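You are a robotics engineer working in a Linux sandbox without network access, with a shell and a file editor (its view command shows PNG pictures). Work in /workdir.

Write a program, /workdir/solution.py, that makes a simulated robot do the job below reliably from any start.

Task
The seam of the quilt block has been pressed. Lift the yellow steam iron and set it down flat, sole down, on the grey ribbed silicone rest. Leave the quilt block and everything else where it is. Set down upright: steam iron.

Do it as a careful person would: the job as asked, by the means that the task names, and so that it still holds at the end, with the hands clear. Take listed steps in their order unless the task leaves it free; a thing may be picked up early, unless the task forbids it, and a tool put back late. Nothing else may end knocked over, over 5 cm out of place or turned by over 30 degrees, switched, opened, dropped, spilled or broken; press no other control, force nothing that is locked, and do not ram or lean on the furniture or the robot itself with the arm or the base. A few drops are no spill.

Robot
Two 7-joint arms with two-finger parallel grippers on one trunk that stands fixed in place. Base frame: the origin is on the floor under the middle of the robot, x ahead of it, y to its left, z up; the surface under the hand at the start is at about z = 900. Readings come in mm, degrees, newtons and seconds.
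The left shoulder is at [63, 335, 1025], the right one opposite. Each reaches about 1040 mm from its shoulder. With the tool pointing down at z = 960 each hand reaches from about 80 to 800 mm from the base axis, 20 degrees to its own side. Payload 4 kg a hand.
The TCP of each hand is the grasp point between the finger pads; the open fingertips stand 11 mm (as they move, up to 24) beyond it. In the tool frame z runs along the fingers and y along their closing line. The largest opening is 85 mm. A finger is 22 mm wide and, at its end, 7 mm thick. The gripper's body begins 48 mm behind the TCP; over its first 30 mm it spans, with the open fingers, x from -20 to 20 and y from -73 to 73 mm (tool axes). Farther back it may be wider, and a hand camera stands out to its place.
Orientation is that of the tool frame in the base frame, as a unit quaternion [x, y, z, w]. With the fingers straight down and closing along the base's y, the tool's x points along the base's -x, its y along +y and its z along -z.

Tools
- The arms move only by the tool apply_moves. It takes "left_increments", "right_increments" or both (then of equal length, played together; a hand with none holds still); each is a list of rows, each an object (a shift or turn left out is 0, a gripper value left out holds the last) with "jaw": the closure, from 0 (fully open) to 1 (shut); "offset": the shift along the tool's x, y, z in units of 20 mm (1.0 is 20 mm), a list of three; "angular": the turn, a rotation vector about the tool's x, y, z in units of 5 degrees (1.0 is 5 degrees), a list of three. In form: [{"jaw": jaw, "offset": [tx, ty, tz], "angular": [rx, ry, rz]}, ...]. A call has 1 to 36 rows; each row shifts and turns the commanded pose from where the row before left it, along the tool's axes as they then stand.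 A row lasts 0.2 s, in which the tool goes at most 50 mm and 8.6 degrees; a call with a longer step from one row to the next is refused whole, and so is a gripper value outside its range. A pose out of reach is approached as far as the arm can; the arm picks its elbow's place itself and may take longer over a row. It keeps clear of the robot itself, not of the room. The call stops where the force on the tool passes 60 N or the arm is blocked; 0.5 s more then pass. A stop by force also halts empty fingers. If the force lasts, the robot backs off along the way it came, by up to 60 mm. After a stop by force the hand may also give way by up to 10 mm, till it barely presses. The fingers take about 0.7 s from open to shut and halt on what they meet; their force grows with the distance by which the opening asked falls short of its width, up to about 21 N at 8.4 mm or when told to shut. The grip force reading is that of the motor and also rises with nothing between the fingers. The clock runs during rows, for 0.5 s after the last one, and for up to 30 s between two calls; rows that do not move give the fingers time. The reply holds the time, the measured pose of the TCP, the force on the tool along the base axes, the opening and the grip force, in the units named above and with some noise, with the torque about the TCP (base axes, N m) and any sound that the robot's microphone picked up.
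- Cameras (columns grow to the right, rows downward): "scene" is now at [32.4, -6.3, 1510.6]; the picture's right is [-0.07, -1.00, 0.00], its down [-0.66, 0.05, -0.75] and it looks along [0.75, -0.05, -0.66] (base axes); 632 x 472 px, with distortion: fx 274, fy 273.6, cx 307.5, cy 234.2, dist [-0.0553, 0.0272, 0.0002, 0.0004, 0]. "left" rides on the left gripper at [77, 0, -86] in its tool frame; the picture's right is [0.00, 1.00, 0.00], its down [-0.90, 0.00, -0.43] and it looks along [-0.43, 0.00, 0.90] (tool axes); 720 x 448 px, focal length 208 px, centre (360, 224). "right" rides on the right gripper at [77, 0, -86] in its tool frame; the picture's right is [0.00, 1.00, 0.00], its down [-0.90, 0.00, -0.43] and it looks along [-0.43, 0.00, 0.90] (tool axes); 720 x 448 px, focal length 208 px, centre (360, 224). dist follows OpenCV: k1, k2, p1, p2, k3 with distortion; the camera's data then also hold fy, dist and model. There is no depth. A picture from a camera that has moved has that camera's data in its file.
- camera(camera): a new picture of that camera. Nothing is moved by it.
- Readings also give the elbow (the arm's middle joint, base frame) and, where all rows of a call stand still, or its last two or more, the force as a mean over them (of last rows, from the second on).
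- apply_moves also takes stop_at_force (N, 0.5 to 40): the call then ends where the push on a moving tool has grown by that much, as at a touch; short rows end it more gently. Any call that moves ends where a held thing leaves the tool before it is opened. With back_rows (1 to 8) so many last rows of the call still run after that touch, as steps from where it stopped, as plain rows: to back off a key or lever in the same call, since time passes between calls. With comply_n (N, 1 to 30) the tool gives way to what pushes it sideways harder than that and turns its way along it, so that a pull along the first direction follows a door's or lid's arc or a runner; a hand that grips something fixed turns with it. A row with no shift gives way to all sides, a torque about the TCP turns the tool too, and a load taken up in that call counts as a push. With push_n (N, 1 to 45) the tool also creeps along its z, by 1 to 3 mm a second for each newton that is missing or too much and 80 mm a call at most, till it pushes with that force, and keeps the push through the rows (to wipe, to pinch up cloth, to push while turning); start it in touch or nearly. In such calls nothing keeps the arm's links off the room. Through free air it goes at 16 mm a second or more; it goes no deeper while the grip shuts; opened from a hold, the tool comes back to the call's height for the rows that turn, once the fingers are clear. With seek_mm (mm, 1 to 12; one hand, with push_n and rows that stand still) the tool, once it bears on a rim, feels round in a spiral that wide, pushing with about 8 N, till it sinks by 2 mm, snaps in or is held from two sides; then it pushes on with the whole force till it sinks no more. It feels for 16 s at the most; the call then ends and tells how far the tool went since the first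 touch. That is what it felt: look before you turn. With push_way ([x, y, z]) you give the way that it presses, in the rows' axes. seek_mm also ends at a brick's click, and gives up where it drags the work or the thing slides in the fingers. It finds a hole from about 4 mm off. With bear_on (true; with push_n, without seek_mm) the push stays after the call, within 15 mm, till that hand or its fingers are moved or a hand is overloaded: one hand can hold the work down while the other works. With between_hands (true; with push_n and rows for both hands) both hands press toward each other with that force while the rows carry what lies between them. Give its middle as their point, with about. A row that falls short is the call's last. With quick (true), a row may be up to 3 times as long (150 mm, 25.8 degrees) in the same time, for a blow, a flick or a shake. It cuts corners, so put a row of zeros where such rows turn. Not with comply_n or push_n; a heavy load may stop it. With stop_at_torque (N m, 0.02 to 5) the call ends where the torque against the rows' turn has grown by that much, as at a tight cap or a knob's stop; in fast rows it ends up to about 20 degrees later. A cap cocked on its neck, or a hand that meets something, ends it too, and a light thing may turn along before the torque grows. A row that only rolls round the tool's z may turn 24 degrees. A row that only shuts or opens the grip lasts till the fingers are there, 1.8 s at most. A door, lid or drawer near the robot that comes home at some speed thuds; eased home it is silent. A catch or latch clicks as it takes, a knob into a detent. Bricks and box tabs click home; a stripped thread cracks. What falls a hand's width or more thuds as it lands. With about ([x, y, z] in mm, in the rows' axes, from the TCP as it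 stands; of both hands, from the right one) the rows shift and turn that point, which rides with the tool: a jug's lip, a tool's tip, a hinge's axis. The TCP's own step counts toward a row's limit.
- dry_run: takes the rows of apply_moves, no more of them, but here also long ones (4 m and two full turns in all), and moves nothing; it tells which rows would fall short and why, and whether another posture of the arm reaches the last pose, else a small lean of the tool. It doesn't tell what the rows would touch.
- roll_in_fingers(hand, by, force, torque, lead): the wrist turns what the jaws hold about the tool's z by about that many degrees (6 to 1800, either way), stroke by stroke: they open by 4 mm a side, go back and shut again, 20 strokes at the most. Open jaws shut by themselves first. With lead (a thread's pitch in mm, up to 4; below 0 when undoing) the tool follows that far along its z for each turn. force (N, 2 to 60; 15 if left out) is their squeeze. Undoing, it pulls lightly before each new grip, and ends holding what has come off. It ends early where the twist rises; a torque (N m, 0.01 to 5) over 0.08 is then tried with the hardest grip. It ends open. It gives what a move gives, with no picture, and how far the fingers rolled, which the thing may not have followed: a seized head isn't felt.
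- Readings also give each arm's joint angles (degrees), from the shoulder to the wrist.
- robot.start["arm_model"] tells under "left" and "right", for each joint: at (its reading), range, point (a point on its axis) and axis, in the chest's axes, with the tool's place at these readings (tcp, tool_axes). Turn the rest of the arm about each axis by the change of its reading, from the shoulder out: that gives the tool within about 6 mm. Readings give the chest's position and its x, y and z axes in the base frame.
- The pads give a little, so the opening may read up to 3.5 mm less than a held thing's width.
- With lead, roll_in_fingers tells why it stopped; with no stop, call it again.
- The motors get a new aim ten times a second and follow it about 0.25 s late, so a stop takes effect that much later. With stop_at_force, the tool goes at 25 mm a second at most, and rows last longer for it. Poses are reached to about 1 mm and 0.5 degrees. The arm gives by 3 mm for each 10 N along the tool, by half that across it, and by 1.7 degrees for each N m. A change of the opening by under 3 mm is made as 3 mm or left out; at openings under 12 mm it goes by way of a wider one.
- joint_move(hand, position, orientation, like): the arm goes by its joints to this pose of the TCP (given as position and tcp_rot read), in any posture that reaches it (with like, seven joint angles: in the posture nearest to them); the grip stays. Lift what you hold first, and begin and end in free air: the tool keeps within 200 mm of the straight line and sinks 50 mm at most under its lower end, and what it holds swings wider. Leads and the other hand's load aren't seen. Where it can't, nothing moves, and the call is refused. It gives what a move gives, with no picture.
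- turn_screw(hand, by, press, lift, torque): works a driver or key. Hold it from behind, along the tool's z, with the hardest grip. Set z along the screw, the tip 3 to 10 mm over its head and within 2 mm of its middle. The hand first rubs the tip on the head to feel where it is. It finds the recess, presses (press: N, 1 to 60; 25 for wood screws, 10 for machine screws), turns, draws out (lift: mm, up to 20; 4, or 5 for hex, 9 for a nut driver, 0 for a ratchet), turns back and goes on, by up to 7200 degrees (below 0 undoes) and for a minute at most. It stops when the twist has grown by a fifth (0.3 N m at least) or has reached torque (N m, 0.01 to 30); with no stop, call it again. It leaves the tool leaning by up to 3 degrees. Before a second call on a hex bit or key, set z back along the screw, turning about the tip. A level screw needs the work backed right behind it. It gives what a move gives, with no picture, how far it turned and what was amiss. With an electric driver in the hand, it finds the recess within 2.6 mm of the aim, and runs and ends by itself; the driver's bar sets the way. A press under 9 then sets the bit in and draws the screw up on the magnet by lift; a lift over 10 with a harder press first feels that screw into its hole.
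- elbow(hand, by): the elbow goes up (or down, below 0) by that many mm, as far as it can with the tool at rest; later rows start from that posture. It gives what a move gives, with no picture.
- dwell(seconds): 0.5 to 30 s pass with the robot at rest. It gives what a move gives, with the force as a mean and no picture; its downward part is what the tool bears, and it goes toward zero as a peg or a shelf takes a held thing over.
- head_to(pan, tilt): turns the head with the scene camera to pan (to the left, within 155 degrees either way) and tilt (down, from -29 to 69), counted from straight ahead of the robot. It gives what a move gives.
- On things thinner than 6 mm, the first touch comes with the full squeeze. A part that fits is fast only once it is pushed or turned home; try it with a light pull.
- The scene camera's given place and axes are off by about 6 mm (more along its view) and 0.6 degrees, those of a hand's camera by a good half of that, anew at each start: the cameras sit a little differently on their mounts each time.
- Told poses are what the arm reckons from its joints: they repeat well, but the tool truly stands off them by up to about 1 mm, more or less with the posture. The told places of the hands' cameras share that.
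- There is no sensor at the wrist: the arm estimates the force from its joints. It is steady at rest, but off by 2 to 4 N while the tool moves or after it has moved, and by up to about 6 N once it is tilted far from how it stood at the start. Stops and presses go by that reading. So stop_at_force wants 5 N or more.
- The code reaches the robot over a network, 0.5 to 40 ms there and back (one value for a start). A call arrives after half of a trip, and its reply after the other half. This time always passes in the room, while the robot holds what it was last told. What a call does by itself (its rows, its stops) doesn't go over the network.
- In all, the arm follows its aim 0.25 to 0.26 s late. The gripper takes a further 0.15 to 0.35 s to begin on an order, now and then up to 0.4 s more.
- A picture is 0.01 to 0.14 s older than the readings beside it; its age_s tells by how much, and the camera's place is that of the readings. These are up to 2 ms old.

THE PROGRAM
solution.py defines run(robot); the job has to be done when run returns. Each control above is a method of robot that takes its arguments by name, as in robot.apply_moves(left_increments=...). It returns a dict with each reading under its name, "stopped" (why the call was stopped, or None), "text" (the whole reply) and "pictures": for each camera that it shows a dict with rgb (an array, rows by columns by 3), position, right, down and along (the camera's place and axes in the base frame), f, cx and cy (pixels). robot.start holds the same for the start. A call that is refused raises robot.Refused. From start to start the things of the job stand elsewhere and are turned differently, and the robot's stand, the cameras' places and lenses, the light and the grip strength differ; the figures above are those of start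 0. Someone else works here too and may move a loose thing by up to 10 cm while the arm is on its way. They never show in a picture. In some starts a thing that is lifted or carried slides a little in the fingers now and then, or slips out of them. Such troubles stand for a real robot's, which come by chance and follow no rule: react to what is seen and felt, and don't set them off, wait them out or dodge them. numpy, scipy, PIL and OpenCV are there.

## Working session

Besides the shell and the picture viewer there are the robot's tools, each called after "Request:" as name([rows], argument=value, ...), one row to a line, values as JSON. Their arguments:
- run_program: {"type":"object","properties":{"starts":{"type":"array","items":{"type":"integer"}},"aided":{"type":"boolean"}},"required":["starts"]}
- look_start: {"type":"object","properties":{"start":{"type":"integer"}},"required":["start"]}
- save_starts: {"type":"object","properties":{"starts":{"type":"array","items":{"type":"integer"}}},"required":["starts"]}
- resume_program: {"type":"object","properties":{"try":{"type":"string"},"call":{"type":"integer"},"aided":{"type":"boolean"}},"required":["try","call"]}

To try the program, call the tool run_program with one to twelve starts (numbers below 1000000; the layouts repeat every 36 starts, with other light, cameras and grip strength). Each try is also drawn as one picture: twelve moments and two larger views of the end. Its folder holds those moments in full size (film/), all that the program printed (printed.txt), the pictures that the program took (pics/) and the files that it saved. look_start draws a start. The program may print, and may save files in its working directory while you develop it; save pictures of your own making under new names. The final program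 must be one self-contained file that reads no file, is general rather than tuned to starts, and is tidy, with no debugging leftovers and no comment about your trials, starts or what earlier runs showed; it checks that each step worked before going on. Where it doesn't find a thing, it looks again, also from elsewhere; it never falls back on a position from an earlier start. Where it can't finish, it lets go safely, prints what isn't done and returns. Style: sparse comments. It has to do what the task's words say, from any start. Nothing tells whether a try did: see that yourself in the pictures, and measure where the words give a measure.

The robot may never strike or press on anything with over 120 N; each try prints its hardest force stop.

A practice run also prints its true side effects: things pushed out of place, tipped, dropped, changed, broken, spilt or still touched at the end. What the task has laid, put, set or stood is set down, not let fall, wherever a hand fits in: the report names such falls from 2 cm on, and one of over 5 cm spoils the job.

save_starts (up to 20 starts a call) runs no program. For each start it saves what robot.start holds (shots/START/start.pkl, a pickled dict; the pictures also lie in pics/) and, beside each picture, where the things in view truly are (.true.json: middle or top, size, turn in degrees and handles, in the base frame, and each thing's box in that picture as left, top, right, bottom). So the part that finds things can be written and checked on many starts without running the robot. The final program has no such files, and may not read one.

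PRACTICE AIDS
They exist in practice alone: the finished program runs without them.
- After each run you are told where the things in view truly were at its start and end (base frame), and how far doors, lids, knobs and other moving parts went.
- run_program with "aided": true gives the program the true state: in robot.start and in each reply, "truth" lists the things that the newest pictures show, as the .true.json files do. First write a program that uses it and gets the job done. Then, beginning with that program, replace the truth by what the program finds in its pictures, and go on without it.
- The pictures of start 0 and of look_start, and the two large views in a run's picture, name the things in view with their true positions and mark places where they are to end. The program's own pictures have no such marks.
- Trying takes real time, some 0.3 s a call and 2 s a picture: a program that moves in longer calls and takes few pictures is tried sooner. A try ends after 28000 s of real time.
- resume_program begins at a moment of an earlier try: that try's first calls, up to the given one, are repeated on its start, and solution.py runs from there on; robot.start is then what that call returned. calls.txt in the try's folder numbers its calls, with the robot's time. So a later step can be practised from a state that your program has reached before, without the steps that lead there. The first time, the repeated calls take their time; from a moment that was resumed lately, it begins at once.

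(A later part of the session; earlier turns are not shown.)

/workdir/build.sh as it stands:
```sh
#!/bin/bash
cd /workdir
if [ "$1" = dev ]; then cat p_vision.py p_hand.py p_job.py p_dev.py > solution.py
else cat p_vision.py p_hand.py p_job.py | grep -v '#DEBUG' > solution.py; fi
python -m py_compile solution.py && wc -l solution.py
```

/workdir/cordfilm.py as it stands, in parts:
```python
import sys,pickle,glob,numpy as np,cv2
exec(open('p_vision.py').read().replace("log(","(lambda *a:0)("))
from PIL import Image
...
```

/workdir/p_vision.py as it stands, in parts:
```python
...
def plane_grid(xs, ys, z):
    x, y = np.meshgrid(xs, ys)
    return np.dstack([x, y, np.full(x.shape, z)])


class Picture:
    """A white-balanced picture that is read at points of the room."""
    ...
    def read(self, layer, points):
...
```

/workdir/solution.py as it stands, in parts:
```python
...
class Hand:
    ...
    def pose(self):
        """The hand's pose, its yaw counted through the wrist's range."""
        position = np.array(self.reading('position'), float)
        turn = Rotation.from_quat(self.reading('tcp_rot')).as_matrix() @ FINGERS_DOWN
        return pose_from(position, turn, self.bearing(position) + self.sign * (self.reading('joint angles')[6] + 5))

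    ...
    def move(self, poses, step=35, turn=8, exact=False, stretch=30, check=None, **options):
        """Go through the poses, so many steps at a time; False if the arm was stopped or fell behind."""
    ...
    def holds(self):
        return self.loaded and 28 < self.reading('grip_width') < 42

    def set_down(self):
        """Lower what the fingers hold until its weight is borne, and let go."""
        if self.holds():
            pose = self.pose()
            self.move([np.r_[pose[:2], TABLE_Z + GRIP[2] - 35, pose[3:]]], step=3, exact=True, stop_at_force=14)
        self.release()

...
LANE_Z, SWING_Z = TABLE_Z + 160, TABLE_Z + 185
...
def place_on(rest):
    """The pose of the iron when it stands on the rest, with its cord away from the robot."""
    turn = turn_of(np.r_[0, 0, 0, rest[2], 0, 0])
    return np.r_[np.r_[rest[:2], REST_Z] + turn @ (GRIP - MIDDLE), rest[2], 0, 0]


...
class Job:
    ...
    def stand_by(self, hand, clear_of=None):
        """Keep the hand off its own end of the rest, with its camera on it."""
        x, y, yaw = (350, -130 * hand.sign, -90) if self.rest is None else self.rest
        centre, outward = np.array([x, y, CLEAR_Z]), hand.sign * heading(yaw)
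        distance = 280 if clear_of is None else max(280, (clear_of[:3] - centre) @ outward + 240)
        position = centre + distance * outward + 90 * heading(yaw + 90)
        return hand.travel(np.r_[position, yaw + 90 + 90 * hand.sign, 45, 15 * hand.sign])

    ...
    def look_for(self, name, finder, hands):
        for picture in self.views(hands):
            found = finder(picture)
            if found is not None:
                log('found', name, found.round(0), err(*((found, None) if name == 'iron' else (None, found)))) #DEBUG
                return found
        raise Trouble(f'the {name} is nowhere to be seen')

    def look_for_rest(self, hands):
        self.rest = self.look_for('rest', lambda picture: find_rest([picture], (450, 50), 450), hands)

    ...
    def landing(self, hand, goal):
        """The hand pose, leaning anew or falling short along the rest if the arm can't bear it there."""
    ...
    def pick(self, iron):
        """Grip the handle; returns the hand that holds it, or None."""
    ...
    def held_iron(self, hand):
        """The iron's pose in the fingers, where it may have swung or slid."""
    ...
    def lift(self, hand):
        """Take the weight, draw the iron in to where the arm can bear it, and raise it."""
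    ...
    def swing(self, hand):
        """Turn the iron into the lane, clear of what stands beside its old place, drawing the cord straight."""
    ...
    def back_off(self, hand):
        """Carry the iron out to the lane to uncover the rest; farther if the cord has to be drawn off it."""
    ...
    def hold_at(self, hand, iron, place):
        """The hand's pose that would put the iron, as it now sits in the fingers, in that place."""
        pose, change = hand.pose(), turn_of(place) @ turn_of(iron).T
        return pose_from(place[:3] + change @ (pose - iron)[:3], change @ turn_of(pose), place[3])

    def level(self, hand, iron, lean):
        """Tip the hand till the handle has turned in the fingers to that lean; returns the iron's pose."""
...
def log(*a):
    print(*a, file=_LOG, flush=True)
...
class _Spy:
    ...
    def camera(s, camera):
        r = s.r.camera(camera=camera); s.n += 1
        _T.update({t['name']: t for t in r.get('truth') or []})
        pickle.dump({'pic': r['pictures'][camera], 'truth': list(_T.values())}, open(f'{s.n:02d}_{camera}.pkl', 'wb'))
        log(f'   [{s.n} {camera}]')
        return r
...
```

View /workdir/pics/a.png

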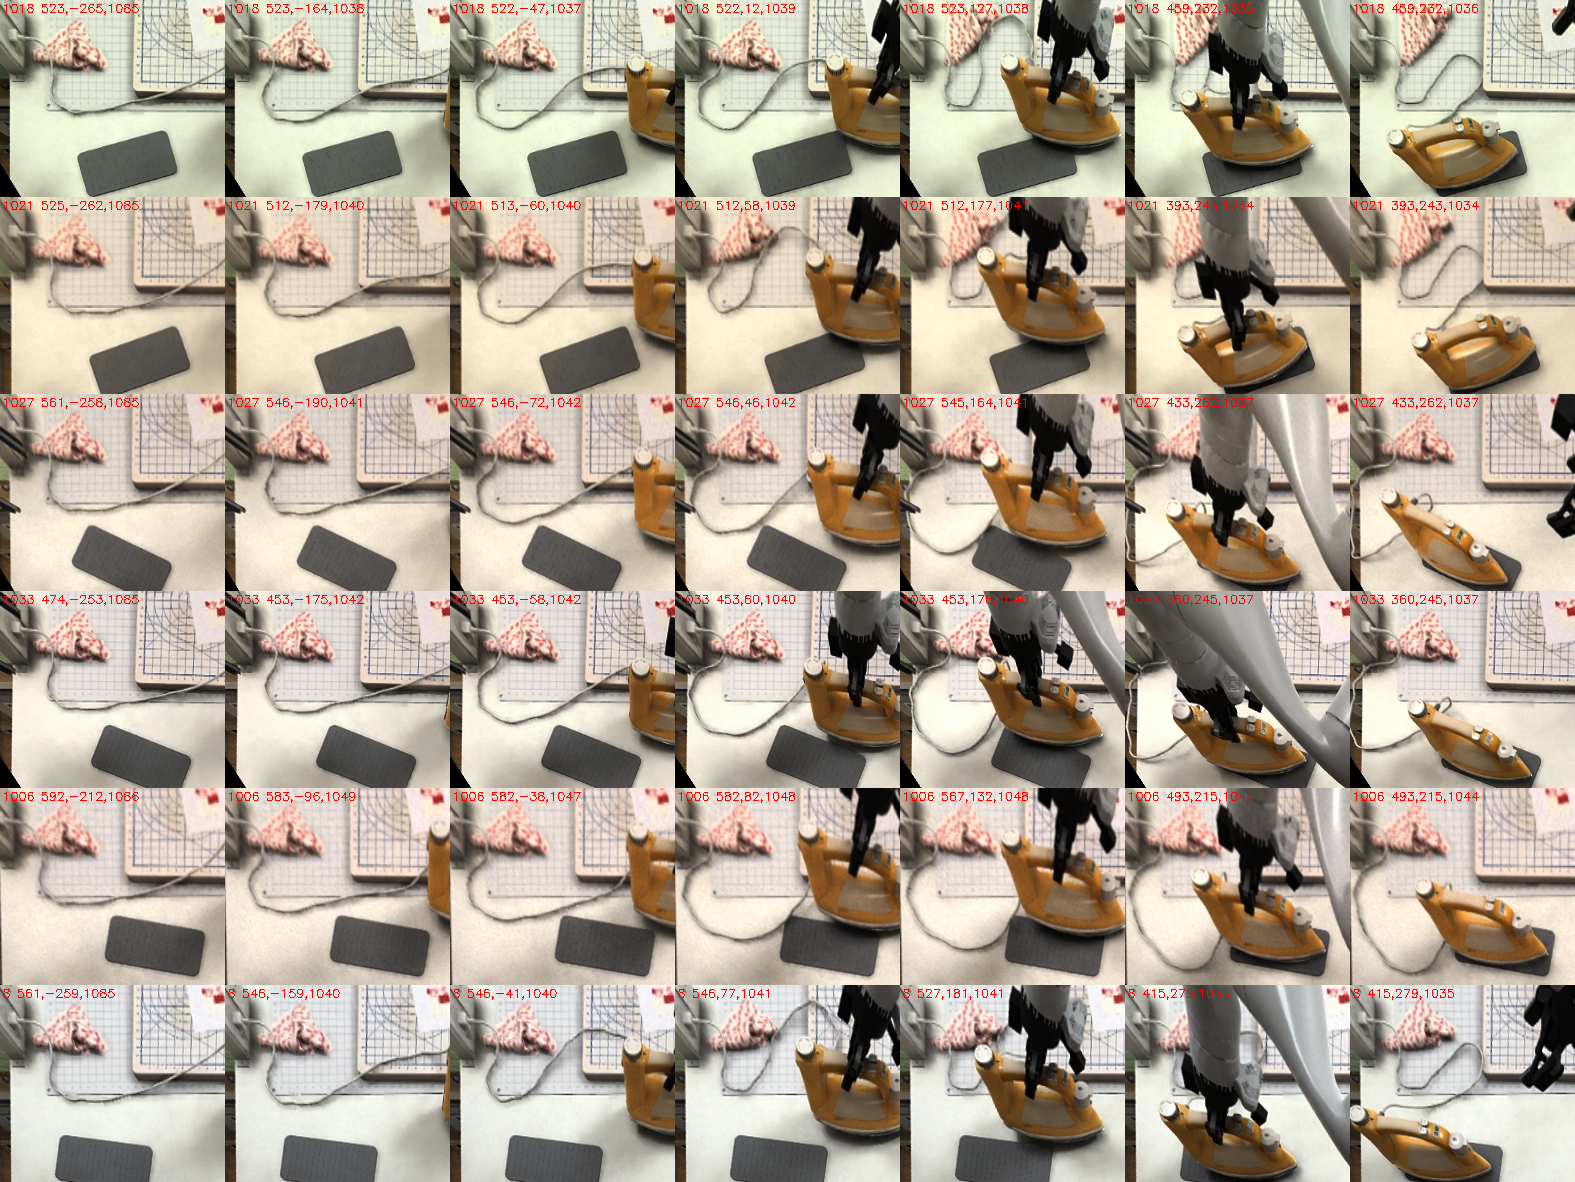

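```bash
cd /workdir; cat > p_exp2.py <<'EOF'


def run(robot):
    robot = _Spy(robot); job = Job(robot); hands = (job.left, job.right)
    for h in hands: job.stand_by(h)
    job.look_for_rest(hands)
    job.origin = iron = job.look_for('iron', search_iron, hands)
    hand = job.pick(iron)
    job.lift(hand); job.swing(hand); job.back_off(hand)
    iron = job.held_iron(hand)
    lean = job.landing(hand, job.hold_at(hand, iron, place_on(job.rest)))[4]
    hover = job.hover(hand, job.level(hand, iron, lean))
    home = hand.pose(); z = hover[2] + 5; o = job.origin
    P = lambda x, y, yaw, dz=0: np.r_[x, y, z + dz, yaw, hover[4:]]
    def shot(k, i, cam='scene'):
        d = robot.r.camera(camera=cam)
        t = {t['name']: t for t in d.get('truth') or []}
        pickle.dump({'pic': d['pictures'][cam], 'pose': hand.pose(), 'origin': o, 'name': str(TRIALS[k])}, open(f'x_{k}_{i}.pk', 'wb'))
        log('SHOT', k, i, hand.pose().round(0), t.get('iron cord', {}).get('corners'))
    def go(poses):
        if not hand.move(poses, step=15, turn=5, stretch=4) or not hand.holds(): raise Interrupted
    try:
        for k, (yaw1, yaw2, dx, dz) in enumerate(TRIALS):
            job.stand_by(job.left, home)
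            x1 = min(job.lane, o[0] - dx)
            yc = hover[1] + 20
            ym = min(o[1] + 100, yc - 40)
            go([P(x1, home[1], yaw1, dz), P(x1, ym, yaw1, dz)]); shot(k, 0)
            go([P(job.lane, yc, yaw2)]); shot(k, 1)
            go([hover]); job.stand_by(job.left, hover); shot(k, 2); shot(k, 3, 'left')
            go([P(job.lane, yc, -98), P(job.lane, home[1], -98), np.r_[job.lane, home[1], SWING_Z, -98, hover[4:]]])
    except Interrupted:
        log('INTERRUPTED')
    hand.set_down()
EOF
cat > xfilm.py <<'EOF'
import sys,pickle,glob,numpy as np,cv2
exec(open('p_vision.py').read().replace("log(","(lambda *a:0)("))
from PIL import Image
shots=[int(c) for c in sys.argv[1]]; runs=sys.argv[2:]
cols=[]
for run in runs:
    rows=[]
    for k in range(8):
        ims=[]
        for i in shots:
            try: d=pickle.load(open(f'runs/{run}/x_{k}_{i}.pk','rb'))
            except FileNotFoundError: ims.append(None); continue
            p=Picture(d['pic']); o=d['origin']
            xs=o[0]+np.arange(30,-560,-3.3);ys=o[1]+np.arange(740,110,-3.3)
            im=p.read(d['pic']['rgb'],plane_grid(xs,ys,903.0).transpose(1,0,2)).copy()
            im=np.clip((im/np.percentile(im,92))**1.6*240,0,255).astype(np.uint8)
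            cv2.putText(im,f"{run[9:]} {d['name'].replace(' ','')}",(2,12),0,.4,(255,0,0));ims.append(im)
        if any(i is not None for i in ims):
            z=next(i for i in ims if i is not None)*0
            rows.append(np.hstack([z if i is None else i for i in ims]))
    if rows: cols.append(rows)
n=max(map(len,cols))
Image.fromarray(np.hstack([np.vstack(c+[c[0]*0]*(n-len(c))) for c in cols])).save('pics/a.png')
EOF
./build.sh dev; (echo; echo "TRIALS = [(-75,-98,300,0),(-75,-75,300,0),(-60,-98,325,0),(-60,-75,325,0),(-98,-98,380,0),(-85,-98,350,0)]"; cat p_exp2.py) >> solution.py; python3 -m py_compile solution.py
```

```text
870 solution.py
```

Request:
run_program(starts=[1018,8,18,1021], aided=true)

```text
start 1018: the program ran to its end; ended at 300 s after 213 calls; force stops 0; side effects: none; picture: runs/031_start1018/film.png
truly, at the start (base frame, mm): steam iron middle [841.0, -90.0, 997.0], turned 52.0 degrees; silicone iron rest middle [419.0, 250.0, 903.0], turned 16.0 degrees; iron cord middle [619.0, 215.0, 921.0]; iron heat dial middle [764.0, -187.0, 1073.0], turned to 0.0 degrees (shut 0.0, open 210.0)
truly, at the end (base frame, mm): steam iron middle [519.0, -299.0, 971.0], turned -98.0 degrees; silicone iron rest middle [419.0, 250.0, 903.0], turned 16.0 degrees; iron steam button middle [526.0, -327.0, 1037.0], slid to -0.0 (shut 0.0, open 4.0); iron spray button middle [505.0, -324.0, 1037.0], slid to -0.0 (shut 0.0, open 4.0); iron filler lid middle [506.0, -389.0, 1007.0], turned to -0.0 degrees (shut 0.0, open 88.0); iron heat dial middle [537.0, -176.0, 1047.0], turned to 0.0 degrees (shut 0.0, open 210.0); checked fabric strip middle [683.0, -332.0, 903.0], its own corners [[638.0, -301.0, 903.0], [638.0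, -339.0, 903.0], [729.0, -360.0, 903.0], [728.0, -323.0, 903.0]], 100% lying open; dotted fabric strip middle [686.0, -340.0, 906.0], its own corners [[637.0, -317.0, 906.0], [642.0, -352.0, 903.0], [735.0, -363.0, 904.0], [729.0, -326.0, 903.0]], 100% lying open; flowered fabric strip middle [684.0, -337.0, 904.0], its own corners [[639.0, -307.0, 904.0], [640.0, -344.0, 904.0], [730.0, -365.0, 903.0], [729.0, -328.0, 903.0]], 100% lying open; pale dotted fabric strip middle [683.0, -417.0, 903.0], its own corners [[629.0, -383.0, 903.0], [628.0, -420.0, 903.0], [737.0, -449.0, 903.0], [738.0, -411.0, 903.0]], 100% lying open; pale flowered fabric strip middle [685.0, -421.0, 904.0], its own corners [[627.0, -394.0, 904.0], [631.0, -431.0, 903.0], [742.0, -446.0, 903.0], [739.0, -408.0, 903.0]], 100% lying open; plain fabric strip middle [686.0, -425.0, 905.0], its own corners [[628.0, -401.0, 907.0], [632.0, -436.0, 903.0], [744.0, -448.0, 903.0], [740.0, -411.0, 904.0]], 100% lying open; dark striped fabric strip middle [683.0, -501.0, 903.0], its own corners [[616.0, -468.0, 903.0], [615.0, -504.0, 903.0], [750.0, -532.0, 904.0], [751.0, -495.0, 904.0]], 100% lying open; dark leafy fabric strip middle [684.0, -507.0, 905.0], its own corners [[618.0, -471.0, 904.0], [616.0, -507.0, 903.0], [750.0, -538.0, 903.0], [752.0, -502.0, 905.0]], 100% lying open; thread tension dial middle [807.0, -496.0, 1140.0], turned to -0.0 degrees (shut -90.0, open 90.0); bobbin cover middle [849.0, -452.0, 990.0], slid to 0.0 (shut 0.0, open 45.0)
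truly, parts that move: iron heat dial turns from 0 (shut) to 210 (open) degrees: 0 at the start, 0 to 0 on the way, 0 at the end; thread tension dial turns from -90 (shut) to 90 (open) degrees: -0 at the start, -0 to -0 on the way, -0 at the end; presser foot lever turns from 0 (shut) to 50 (open) degrees: 49.4 at the start, 49.4 to 49.4 on the way, 49.4 at the end; iron steam button slides from 0 (shut) to 4 (open) mm: -0 at the start, -0 to -0 on the way, -0 at the end; iron spray button slides from 0 (shut) to 4 (open) mm: -0 at the start, -0 to -0 on the way, -0 at the end; iron filler lid turns from 0 (shut) to 88 (open) degrees: -0 at the start, -0 to -0 on the way, -0 at the end; bobbin cover slides from 0 (shut) to 45 (open) mm: 0 at the start, 0 to 0 on the way, 0 at the end; needle bar slides from 0 (shut) to 24 (open) mm: 0.1 at the start, 0.1 to 0.1 on the way, 0.1 at the end

start 8: the program ran to its end; ended at 317 s after 226 calls; force stops 0; side effects: none; picture: runs/031_start8/film.png
truly, at the start (base frame, mm): steam iron middle [891.0, -90.0, 997.0], turned 52.0 degrees; silicone iron rest middle [418.0, 327.0, 903.0], turned 172.0 degrees; iron cord middle [669.0, 215.0, 921.0]; checked fabric strip middle [733.0, -332.0, 903.0], its own corners [[688.0, -301.0, 903.0], [688.0, -339.0, 903.0], [779.0, -360.0, 903.0], [778.0, -323.0, 903.0]], 100% lying open; flowered fabric strip middle [734.0, -337.0, 904.0], its own corners [[689.0, -307.0, 904.0], [690.0, -344.0, 904.0], [780.0, -365.0, 903.0], [779.0, -328.0, 903.0]], 100% lying open; dotted fabric strip middle [736.0, -340.0, 906.0], its own corners [[687.0, -317.0, 906.0], [692.0, -352.0, 903.0], [785.0, -363.0, 904.0], [779.0, -326.0, 903.0]], 100% lying open
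truly, at the end (base frame, mm): steam iron middle [545.0, -292.0, 971.0], turned -97.0 degrees; silicone iron rest middle [418.0, 327.0, 903.0], turned 172.0 degrees; iron steam button middle [552.0, -321.0, 1037.0], slid to -0.0 (shut 0.0, open 4.0); iron spray button middle [531.0, -318.0, 1037.0], slid to -0.0 (shut 0.0, open 4.0); iron filler lid middle [533.0, -383.0, 1007.0], turned to -0.0 degrees (shut 0.0, open 88.0); iron heat dial middle [560.0, -170.0, 1047.0], turned to 0.0 degrees (shut 0.0, open 210.0); checked fabric strip middle [733.0, -332.0, 903.0], its own corners [[688.0, -301.0, 903.0], [688.0, -339.0, 903.0], [779.0, -360.0, 903.0], [778.0, -323.0, 903.0]], 100% lying open; flowered fabric strip middle [734.0, -337.0, 904.0], its own corners [[689.0, -307.0, 904.0], [690.0, -344.0, 904.0], [780.0, -365.0, 903.0], [779.0, -328.0, 903.0]], 100% lying open; dotted fabric strip middle [736.0, -340.0, 906.0], its own corners [[687.0, -317.0, 906.0], [692.0, -352.0, 903.0], [785.0, -363.0, 904.0], [779.0, -326.0, 903.0]], 100% lying open; pale dotted fabric strip middle [733.0, -417.0, 903.0], its own corners [[679.0, -383.0, 903.0], [678.0, -420.0, 903.0], [787.0, -449.0, 903.0], [788.0, -411.0, 903.0]], 100% lying open; pale flowered fabric strip middle [735.0, -421.0, 904.0], its own corners [[677.0, -394.0, 904.0], [681.0, -431.0, 903.0], [792.0, -446.0, 903.0], [789.0, -408.0, 903.0]], 100% lying open; plain fabric strip middle [736.0, -425.0, 905.0], its own corners [[678.0, -401.0, 907.0], [682.0, -436.0, 903.0], [794.0, -448.0, 903.0], [790.0, -411.0, 904.0]], 100% lying open; dark striped fabric strip middle [733.0, -501.0, 903.0], its own corners [[666.0, -468.0, 903.0], [665.0, -504.0, 903.0], [800.0, -532.0, 904.0], [801.0, -495.0, 904.0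]], 100% lying open; dark leafy fabric strip middle [734.0, -507.0, 905.0], its own corners [[668.0, -471.0, 904.0], [666.0, -507.0, 903.0], [800.0, -539.0, 903.0], [802.0, -502.0, 905.0]], 100% lying open; thread tension dial middle [857.0, -496.0, 1140.0], turned to -0.0 degrees (shut -90.0, open 90.0); seam allowance ruler middle [723.0, -595.0, 904.0], turned -4.0 degrees
truly, parts that move: thread tension dial turns from -90 (shut) to 90 (open) degrees: -0 at the start, -0 to -0 on the way, -0 at the end; iron heat dial turns from 0 (shut) to 210 (open) degrees: 0 at the start, 0 to 0 on the way, 0 at the end; iron steam button slides from 0 (shut) to 4 (open) mm: -0 at the start, -0 to -0 on the way, -0 at the end; iron filler lid turns from 0 (shut) to 88 (open) degrees: -0 at the start, -0 to -0 on the way, -0 at the end; bobbin cover slides from 0 (shut) to 45 (open) mm: 0 at the start, 0 to 0 on the way, 0 at the end; iron spray button slides from 0 (shut) to 4 (open) mm: -0 at the start, -0 to -0 on the way, -0 at the end

start 18: the program crashed; ended at 34 s after 16 calls; force stops 0; side effects: none; picture: runs/031_start18/film.png
truly, at the start (base frame, mm): steam iron middle [841.0, -90.0, 997.0], turned 52.0 degrees; silicone iron rest middle [462.0, 257.0, 903.0], turned -10.0 degrees; iron heat dial middle [764.0, -187.0, 1073.0], turned to 0.0 degrees (shut 0.0, open 210.0); checked fabric strip middle [683.0, -332.0, 903.0], its own corners [[638.0, -301.0, 903.0], [638.0, -339.0, 903.0], [729.0, -360.0, 903.0], [728.0, -323.0, 903.0]], 100% lying open; flowered fabric strip middle [684.0, -337.0, 904.0], its own corners [[639.0, -307.0, 904.0], [640.0, -344.0, 904.0], [730.0, -365.0, 903.0], [729.0, -328.0, 903.0]], 100%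 lying open; dotted fabric strip middle [686.0, -340.0, 906.0], its own corners [[637.0, -317.0, 906.0], [642.0, -352.0, 903.0], [735.0, -363.0, 904.0], [729.0, -326.0, 903.0]], 100% lying open; iron cord middle [619.0, 215.0, 921.0]; pale dotted fabric strip middle [683.0, -417.0, 903.0], its own corners [[629.0, -383.0, 903.0], [628.0, -420.0, 903.0], [737.0, -449.0, 903.0], [738.0, -411.0, 903.0]], 100% lying open; pale flowered fabric strip middle [685.0, -421.0, 904.0], its own corners [[627.0, -394.0, 904.0], [631.0, -431.0, 903.0], [742.0, -446.0, 903.0], [739.0, -408.0, 903.0]], 100% lying open; plain fabric strip middle [686.0, -425.0, 905.0], its own corners [[628.0, -401.0, 907.0], [632.0, -436.0, 903.0], [744.0, -448.0, 903.0], [740.0, -411.0, 904.0]], 100% lying open; iron steam button middle [850.0, -62.0, 1063.0], slid to -0.0 (shut 0.0, open 4.0)
truly, at the end (base frame, mm): steam iron middle [738.0, -85.0, 997.0], turned 54.0 degrees; silicone iron rest middle [462.0, 257.0, 903.0], turned -10.0 degrees; iron heat dial middle [666.0, -185.0, 1073.0], turned to 0.0 degrees (shut 0.0, open 210.0); iron steam button middle [745.0, -57.0, 1062.0], slid to -0.0 (shut 0.0, open 4.0); iron spray button middle [762.0, -69.0, 1062.0], slid to -0.0 (shut 0.0, open 4.0); iron filler lid middle [791.0, -11.0, 1033.0], turned to -0.0 degrees (shut 0.0, open 88.0); sewn centre patches middle [833.0, -31.0, 926.0], its own corners [[799.0, -5.0, 926.0], [810.0, -68.0, 926.0], [867.0, -58.0, 926.0], [857.0, 5.0, 926.0]], 100% lying open; started quilt block middle [852.0, -41.0, 926.0], its own corners [[750.0, 32.0, 926.0], [779.0, -143.0, 926.0], [954.0, -114.0, 930.0], [925.0, 61.0, 926.0]], 100% lying open; sewn leaf patch middle [876.0, -25.0, 926.0], its own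 corners [[858.0, 5.0, 926.0], [868.0, -58.0, 926.0], [894.0, -54.0, 926.0], [883.0, 9.0, 926.0]], 100% lying open; checked fabric strip middle [683.0, -332.0, 903.0], its own corners [[638.0, -301.0, 903.0], [638.0, -339.0, 903.0], [729.0, -360.0, 903.0], [728.0, -323.0, 903.0]], 100% lying open; flowered fabric strip middle [684.0, -337.0, 904.0], its own corners [[639.0, -307.0, 904.0], [640.0, -344.0, 904.0], [730.0, -365.0, 903.0], [729.0, -328.0, 903.0]], 100% lying open; dotted fabric strip middle [686.0, -340.0, 906.0], its own corners [[637.0, -317.0, 906.0], [642.0, -352.0, 903.0], [735.0, -363.0, 904.0], [729.0, -326.0, 903.0]], 100% lying open; pressing board middle [884.0, 40.0, 914.0], turned -91.0 degrees; iron cord middle [584.0, 220.0, 921.0]; iron plug middle [750.0, 558.0, 955.0], turned 0.0 degrees; leaf print cotton middle [766.0, 419.0, 912.0], its own corners [[711.0, 376.0, 903.0], [737.0, 305.0, 905.0], [881.0, 403.0, 908.0], [768.0, 563.0, 900.0]], 52% lying open
truly, parts that move: iron heat dial turns from 0 (shut) to 210 (open) degrees: 0 at the start, 0 to 0 on the way, 0 at the end; iron steam button slides from 0 (shut) to 4 (open) mm: -0 at the start, -0 to -0 on the way, -0 at the end; thread tension dial turns from -90 (shut) to 90 (open) degrees: -0 at the start, -0 to -0 on the way, -0 at the end; iron spray button slides from 0 (shut) to 4 (open) mm: -0 at the start, -0 to -0 on the way, -0 at the end; iron filler lid turns from 0 (shut) to 88 (open) degrees: -0 at the start, -0 to -0 on the way, -0 at the end; bobbin cover slides from 0 (shut) to 45 (open) mm: 0 at the start, 0 to 0 on the way, 0 at the end
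Traceback (most recent call last):
  File "solution.py", line 881, in run
    job.lift(hand); job.swing(hand); job.back_off(hand)
                    ~~~~~~~~~^^^^^^
  File "solution.py", line 713, in swing
    self.carry(hand, [np.r_[pose[:2], SWING_Z, pose[3:]]] + way)
    ~~~~~~~~~~^^^^^^^^^^^^^^^^^^^^^^^^^^^^^^^^^^^^^^^^^^^^^^^^^^
  File "solution.py", line 692, in carry
    raise Interrupted
<run_path>.Interrupted

start 1021: the program ran to its end; ended at 299 s after 221 calls; force stops 0; side effects: none; picture: runs/031_start1021/film.png
truly, at the start (base frame, mm): steam iron middle [841.0, -90.0, 997.0], turned 52.0 degrees; silicone iron rest middle [410.0, 214.0, 903.0], turned -161.0 degrees; iron cord middle [619.0, 215.0, 921.0]; iron heat dial middle [764.0, -187.0, 1073.0], turned to 0.0 degrees (shut 0.0, open 210.0); checked fabric strip middle [683.0, -332.0, 903.0], its own corners [[638.0, -301.0, 903.0], [638.0, -339.0, 903.0], [729.0, -360.0, 903.0], [728.0, -323.0, 903.0]], 100% lying open; flowered fabric strip middle [685.0, -337.0, 904.0], its own corners [[639.0, -307.0, 904.0], [640.0, -344.0, 904.0], [730.0, -365.0, 903.0], [729.0, -328.0, 903.0]], 100% lying open; dotted fabric strip middle [686.0, -340.0, 906.0], its own corners [[637.0, -316.0, 906.0], [643.0, -352.0, 903.0], [735.0, -363.0, 904.0], [729.0, -326.0, 903.0]], 100% lying open; iron steam button middle [850.0, -62.0, 1063.0], slid to -0.0 (shut 0.0, open 4.0); pale dotted fabric strip middle [683.0, -417.0, 903.0], its own corners [[630.0, -383.0, 903.0], [628.0, -420.0, 903.0], [737.0, -448.0, 903.0], [738.0, -411.0, 903.0]], 100% lying open; iron spray button middle [866.0, -75.0, 1063.0], slid to -0.0 (shut 0.0, open 4.0); pale flowered fabric strip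 middle [685.0, -421.0, 904.0], its own corners [[628.0, -394.0, 904.0], [631.0, -431.0, 903.0], [742.0, -445.0, 903.0], [739.0, -408.0, 903.0]], 100% lying open; plain fabric strip middle [686.0, -425.0, 905.0], its own corners [[628.0, -401.0, 907.0], [632.0, -436.0, 903.0], [744.0, -448.0, 903.0], [740.0, -411.0, 904.0]], 100% lying open
truly, at the end (base frame, mm): steam iron middle [515.0, -299.0, 971.0], turned -99.0 degrees; silicone iron rest middle [410.0, 214.0, 903.0], turned -161.0 degrees; iron steam button middle [521.0, -327.0, 1037.0], slid to -0.0 (shut 0.0, open 4.0); iron spray button middle [501.0, -324.0, 1037.0], slid to -0.0 (shut 0.0, open 4.0); iron filler lid middle [501.0, -389.0, 1007.0], turned to -0.0 degrees (shut 0.0, open 88.0); iron heat dial middle [534.0, -176.0, 1047.0], turned to 0.0 degrees (shut 0.0, open 210.0); checked fabric strip middle [683.0, -332.0, 903.0], its own corners [[638.0, -301.0, 903.0], [638.0, -339.0, 903.0], [729.0, -360.0, 903.0], [728.0, -323.0, 903.0]], 100% lying open; flowered fabric strip middle [685.0, -337.0, 904.0], its own corners [[639.0, -307.0, 904.0], [640.0, -344.0, 904.0], [730.0, -365.0, 903.0], [729.0, -328.0, 903.0]], 100% lying open; dotted fabric strip middle [686.0, -340.0, 906.0], its own corners [[637.0, -316.0, 906.0], [643.0, -352.0, 903.0], [735.0, -363.0, 904.0], [729.0, -326.0, 903.0]], 100% lying open; pale dotted fabric strip middle [683.0, -417.0, 903.0], its own corners [[630.0, -383.0, 903.0], [628.0, -420.0, 903.0], [737.0, -448.0, 903.0], [738.0, -411.0, 903.0]], 100% lying open; pale flowered fabric strip middle [685.0, -421.0, 904.0], its own corners [[628.0, -394.0, 904.0], [631.0, -431.0, 903.0], [742.0, -445.0, 903.0], [739.0, -408.0, 903.0]], 100% lying open; plain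 fabric strip middle [686.0, -425.0, 905.0], its own corners [[628.0, -401.0, 907.0], [632.0, -436.0, 903.0], [744.0, -448.0, 903.0], [740.0, -411.0, 904.0]], 100% lying open; dark striped fabric strip middle [683.0, -501.0, 903.0], its own corners [[616.0, -467.0, 903.0], [615.0, -504.0, 903.0], [750.0, -532.0, 904.0], [751.0, -495.0, 904.0]], 100% lying open; dark leafy fabric strip middle [684.0, -506.0, 905.0], its own corners [[618.0, -471.0, 904.0], [616.0, -507.0, 903.0], [750.0, -538.0, 903.0], [752.0, -502.0, 905.0]], 100% lying open; thread tension dial middle [808.0, -496.0, 1140.0], turned to -0.0 degrees (shut -90.0, open 90.0); bobbin cover middle [849.0, -452.0, 990.0], slid to 0.0 (shut 0.0, open 45.0)
truly, parts that move: iron heat dial turns from 0 (shut) to 210 (open) degrees: 0 at the start, 0 to 0 on the way, 0 at the end; iron steam button slides from 0 (shut) to 4 (open) mm: -0 at the start, -0 to -0 on the way, -0 at the end; iron spray button slides from 0 (shut) to 4 (open) mm: -0 at the start, -0 to -0 on the way, -0 at the end; thread tension dial turns from -90 (shut) to 90 (open) degrees: -0 at the start, -0 to -0 on the way, -0 at the end; presser foot lever turns from 0 (shut) to 50 (open) degrees: 49.4 at the start, 49.4 to 49.4 on the way, 49.4 at the end; iron filler lid turns from 0 (shut) to 88 (open) degrees: -0 at the start, -0 to -0 on the way, -0 at the end; bobbin cover slides from 0 (shut) to 45 (open) mm: 0 at the start, 0 to 0 on the way, 0 at the end; presser foot slides from 0 (shut) to 9 (open) mm: 8.9 at the start, 8.9 to 8.9 on the way, 8.9 at the end
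```

```bash
cd /workdir; tail -5 runs/031_start18/log.txt | cut -c1-200; python3 xfilm.py 013 031_start1018 031_start8 031_start1021
```

```text
  move right 26.4 [ 830. -106. 1050.   52.   29.   10.]  F [-1.2, 1.4, -1.8] w 85.2 q [  8.  55. -15.] 
   [4 right]
  sight True [ 829. -107. 1052.   52.    1.   -0.]  ironerr [-1.3 -0.9  0.4 -0.   1.  -0.2] tilt 0
  move right 33.0 [ 721. -106. 1071.   52.   30.   10.]  F [1.1, 2.2, -9.5] w 33.5 q [  5.  35. -18.] 
  move right 34.3 [ 679. -106. 1087.   52.   29.   10.] miss [-1. -0.  2. -0.  0.  0.] F [-1.3, 2.1, -0.7] w 0.0 q [  5.  29. -18.] stopped in row 4 (right hand): the held thing left the tool; the com
```

View /workdir/pics/a.png

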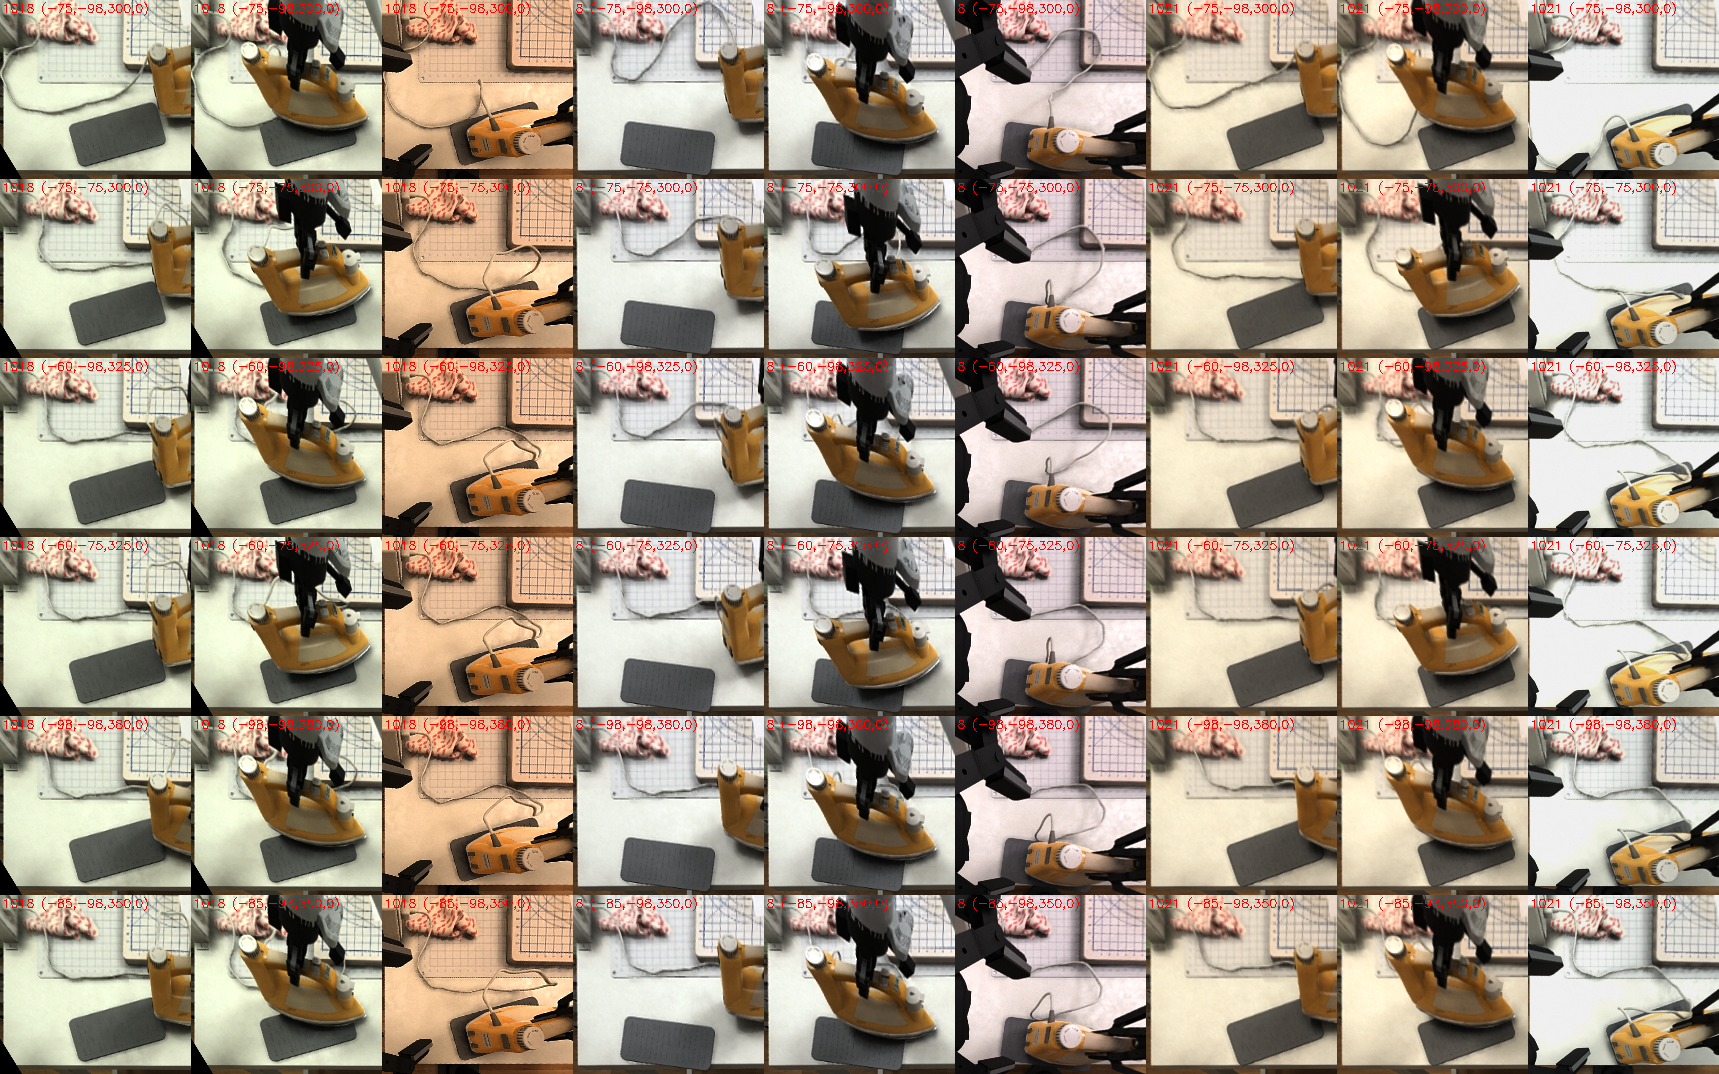

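```bash
cd /workdir; cat > zz.py <<'EOF'
import sys,pickle,numpy as np,cv2
exec(open('p_vision.py').read().replace("log(","(lambda *a:0)("))
from PIL import Image
ims=[]
for f in sys.argv[2:]:
    d=pickle.load(open('runs/'+f,'rb'));p=Picture(d['pic']);o=d['origin']
    xs=o[0]+np.arange(60,-440,-1.6);ys=o[1]+np.arange(700,-130,-1.6)
    im=p.read(d['pic']['rgb'],plane_grid(xs,ys,910.0).transpose(1,0,2)).copy()
    im=np.clip((im/np.percentile(im,92))**1.6*240,0,255).astype(np.uint8)
    cv2.putText(im,f+str(d['pose'][:4].round()),(2,12),0,.45,(255,0,0));ims.append(im)
n=int(sys.argv[1])
while len(ims)%n: ims.append(ims[0]*0)
Image.fromarray(np.vstack([np.hstack(ims[i:i+n]) for i in range(0,len(ims),n)])).save('pics/a.png')
EOF
python3 zz.py 3 030_start8/film_02.pk 030_start8/film_03.pk 030_start8/film_05.pk 031_start8/x_0_0.pk 031_start8/x_1_0.pk 031_start8/x_4_0.pk 030_start1027/film_02.pk 030_start1027/film_03.pk 030_start1027/film_05.pk; grep SHOT runs/031_start8/log.txt | cut -c1-190 | head -12
```

```text
SHOT 0 0 [ 546.   -5. 1042.  -75.  -29.    6.] [[800.0, 528.0, 955.0], [669.0, 501.0, 906.0], [579.0, 109.0, 1023.0], [825.0, 139.0, 936.0]]
SHOT 0 1 [ 481.  233. 1042.  -98.  -30.    5.] [[800.0, 528.0, 955.0], [800.0, 528.0, 955.0], [556.0, 326.0, 1025.0], [807.0, 173.0, 942.0]]
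SHOT 0 2 [ 411.  276. 1036.  -98.  -29.    6.] [[789.0, 251.0, 923.0], [800.0, 528.0, 955.0], [486.0, 368.0, 1018.0], [705.0, 183.0, 937.0]]
SHOT 0 3 [ 411.  276. 1036.  -98.  -29.    6.] [[789.0, 251.0, 923.0], [800.0, 528.0, 955.0], [486.0, 368.0, 1018.0], [705.0, 183.0, 937.0]]
SHOT 1 0 [ 546.   -4. 1041.  -75.  -30.    6.] [[800.0, 528.0, 955.0], [681.0, 462.0, 906.0], [574.0, 84.0, 906.0], [702.0, 60.0, 939.0]]
SHOT 1 1 [ 455.  214. 1041.  -75.  -29.    6.] [[802.0, 494.0, 948.0], [800.0, 528.0, 955.0], [488.0, 330.0, 1031.0], [622.0, 180.0, 943.0]]
SHOT 1 2 [ 410.  277. 1036.  -98.  -29.    5.] [[732.0, 236.0, 925.0], [800.0, 528.0, 955.0], [485.0, 371.0, 1026.0], [597.0, 188.0, 944.0]]
SHOT 1 3 [ 410.  277. 1036.  -98.  -29.    5.] [[732.0, 236.0, 925.0], [800.0, 528.0, 955.0], [485.0, 371.0, 1026.0], [597.0, 188.0, 944.0]]
SHOT 2 0 [ 545.   -3. 1042.  -60.  -29.    6.] [[800.0, 528.0, 955.0], [679.0, 474.0, 906.0], [535.0, 98.0, 914.0], [684.0, 78.0, 936.0]]
SHOT 2 1 [ 481.  233. 1040.  -98.  -30.    5.] [[800.0, 528.0, 955.0], [679.0, 479.0, 906.0], [587.0, 211.0, 922.0], [695.0, 172.0, 941.0]]
SHOT 2 2 [ 411.  276. 1036.  -98.  -30.    6.] [[737.0, 234.0, 926.0], [800.0, 528.0, 955.0], [486.0, 371.0, 1026.0], [622.0, 181.0, 962.0]]
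SHOT 2 3 [ 411.  276. 1036.  -98.  -30.    6.] [[737.0, 234.0, 926.0], [800.0, 528.0, 955.0], [486.0, 371.0, 1026.0], [622.0, 181.0, 962.0]]
```

View /workdir/pics/a.png

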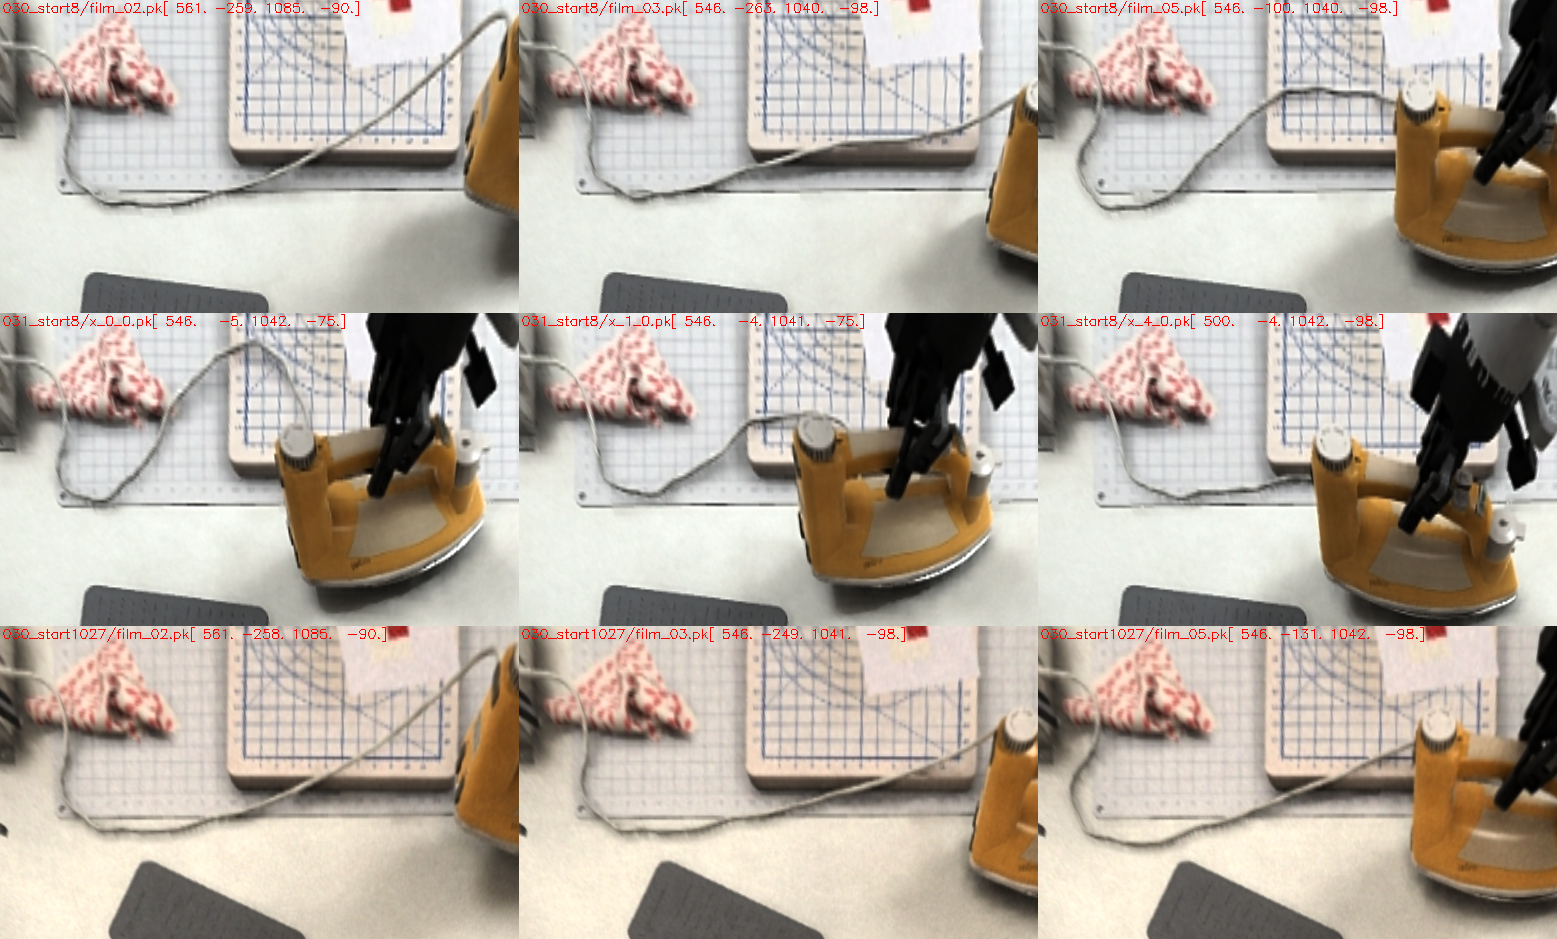

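```bash
cd /workdir; cat > cordtab.py <<'EOF'
import pickle,glob,sys,re,numpy as np
for d in sorted(sum((glob.glob(f'runs/{r}_start*') for r in sys.argv[1:]),[])):
    first={};last={};cords=[]
    for f in sorted(glob.glob(d+'/*.pkl')):
        for t in pickle.load(open(f,'rb'))['truth']:
            first.setdefault(t['name'],t);last[t['name']]=t
    if 'iron cord' not in last: continue
    o=np.array(first['steam iron']['centre']); r=np.array(first['silicone iron rest']['centre'])-o
    c=np.array(last['iron cord']['corners'])-o; c=c[np.abs(c[:,1]-618)>8]
    mv=[np.array(m.split(),float) for m in re.findall(r'move right [\d.]+ \[([^\]]*)\]',open(d+'/log.txt').read())]
    lane=[m for m in mv if m[3]<-80 and m[1]-o[1]<-120 and m[2]<1100]
    n=len(re.findall('PICK',open(d+'/log.txt').read()))
    far=c[np.argmax(np.where(c[:,1]<560,c[:,0],-999))]
    print(d[5:], 'rest',r[:2].astype(int), 'picks',n,'pitches',[int(m[4]) for m in lane][:5],'cordmid',(np.array(last['iron cord']['centre'])-o)[:2].astype(int),'FAR' if far[0]>-170 else '')
EOF
python3 cordtab.py 024 025 026 027 028 030 | awk '{gsub(/ +/," ")}1' | sort -t'[' -k2.5 | cut -c1-130
```

```text
028_start77 rest [-453 -37] picks 2 pitches [-8, -8] cordmid [-261 428] 
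028_start75 rest [-421 122] picks 2 pitches [-13, -13] cordmid [-301 501] 
024_start36 rest [-398 126] picks 2 pitches [-10, -10, -10, -12, -12] cordmid [-319 527] 
024_start70 rest [-407 235] picks 1 pitches [-14, -14, -39] cordmid [-260 481] 
027_start106 rest [-407 235] picks 1 pitches [-16, -16, -39] cordmid [-319 555] 
030_start1006 rest [-407 235] picks 2 pitches [-16, -16, -39] cordmid [-317 552] 
024_start71 rest [-450 274] picks 1 pitches [-11, -11, -39] cordmid [-357 603] 
027_start107 rest [-450 274] picks 1 pitches [-12, -12, -39] cordmid [-354 606] 
024_start67 rest [-436 285] picks 1 pitches [-7, -7] cordmid [-366 622] 
027_start98 rest [-415 299] picks 1 pitches [-18, -18, -39] cordmid [-284 541] 
024_start62 rest [-415 299] picks 2 pitches [-16, -16, -39, -15, -15] cordmid [-287 534] 
024_start61 rest [-444 300] picks 2 pitches [-12, -12, -39] cordmid [-259 509] 
027_start97 rest [-444 300] picks 2 pitches [-13, -14, -39] cordmid [-277 618] 
030_start1033 rest [-444 300] picks 2 pitches [-14, -14] cordmid [-277 617] 
024_start57 rest [-416 301] picks 2 pitches [-10, -10, -39] cordmid [-258 515] 
027_start93 rest [-416 301] picks 2 pitches [-12, -12, -39] cordmid [-259 514] 
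030_start1021 rest [-431 304] picks 1 pitches [-13, -13, -41] cordmid [-197 455] FAR
028_start85 rest [-431 304] picks 2 pitches [-13, -13, -28] cordmid [-300 516] 
025_start66 rest [-427 311] picks 3 pitches [-12, -12, -12, -13, -13] cordmid [-256 512] 
025_start82 rest [-422 340] picks 2 pitches [-11, -11, -39] cordmid [-292 557] 
030_start1018 rest [-422 340] picks 2 pitches [-13, -13, -41] cordmid [-197 468] FAR
025_start54 rest [-379 347] picks 2 pitches [-11, -12, -39] cordmid [-244 492] 
024_start54 rest [-379 347] picks 2 pitches [-12, -12, -39] cordmid [-191 532] FAR
026_start54 rest [-379 347] picks 2 pitches [-12, -12, -39] cordmid [-238 493] 
025_start90 rest [-379 347] picks 3 pitches [-11, -11, -12, -12, -12] cordmid [-242 489] 
025_start55 rest [-448 357] picks 2 pitches [-10, -10, -39] cordmid [-167 457] FAR
026_start55 rest [-448 357] picks 2 pitches [-10, -10, -39] cordmid [-168 457] FAR
025_start91 rest [-448 357] picks 2 pitches [-11, -11, -39] cordmid [-166 457] FAR
030_start1027 rest [-448 357] picks 2 pitches [-12, -12, -39] cordmid [-281 639] 
027_start91 rest [-448 357] picks 4 pitches [-12, -12, -39] cordmid [-282 636] 
027_start55 rest [-448 357] picks 5 pitches [-13, -13, -39] cordmid [-256 532] 
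026_start80 rest [-473 417] picks 2 pitches [-10, -10, -39] cordmid [-208 477] FAR
025_start80 rest [-473 417] picks 2 pitches [-10, -10, -39] cordmid [-213 477] FAR
030_start8 rest [-473 417] picks 2 pitches [-12, -12, -39] cordmid [-212 471] FAR
027_start80 rest [-473 417] picks 2 pitches [-13, -13, -39] cordmid [-282 589] 
025_start44 rest [-473 417] picks 3 pitches [-10, -10, -11, -11, -12] cordmid [-291 556] 
028_start116 rest [-473 417] picks 3 pitches [-12, -12, -39] cordmid [-262 480] 
```

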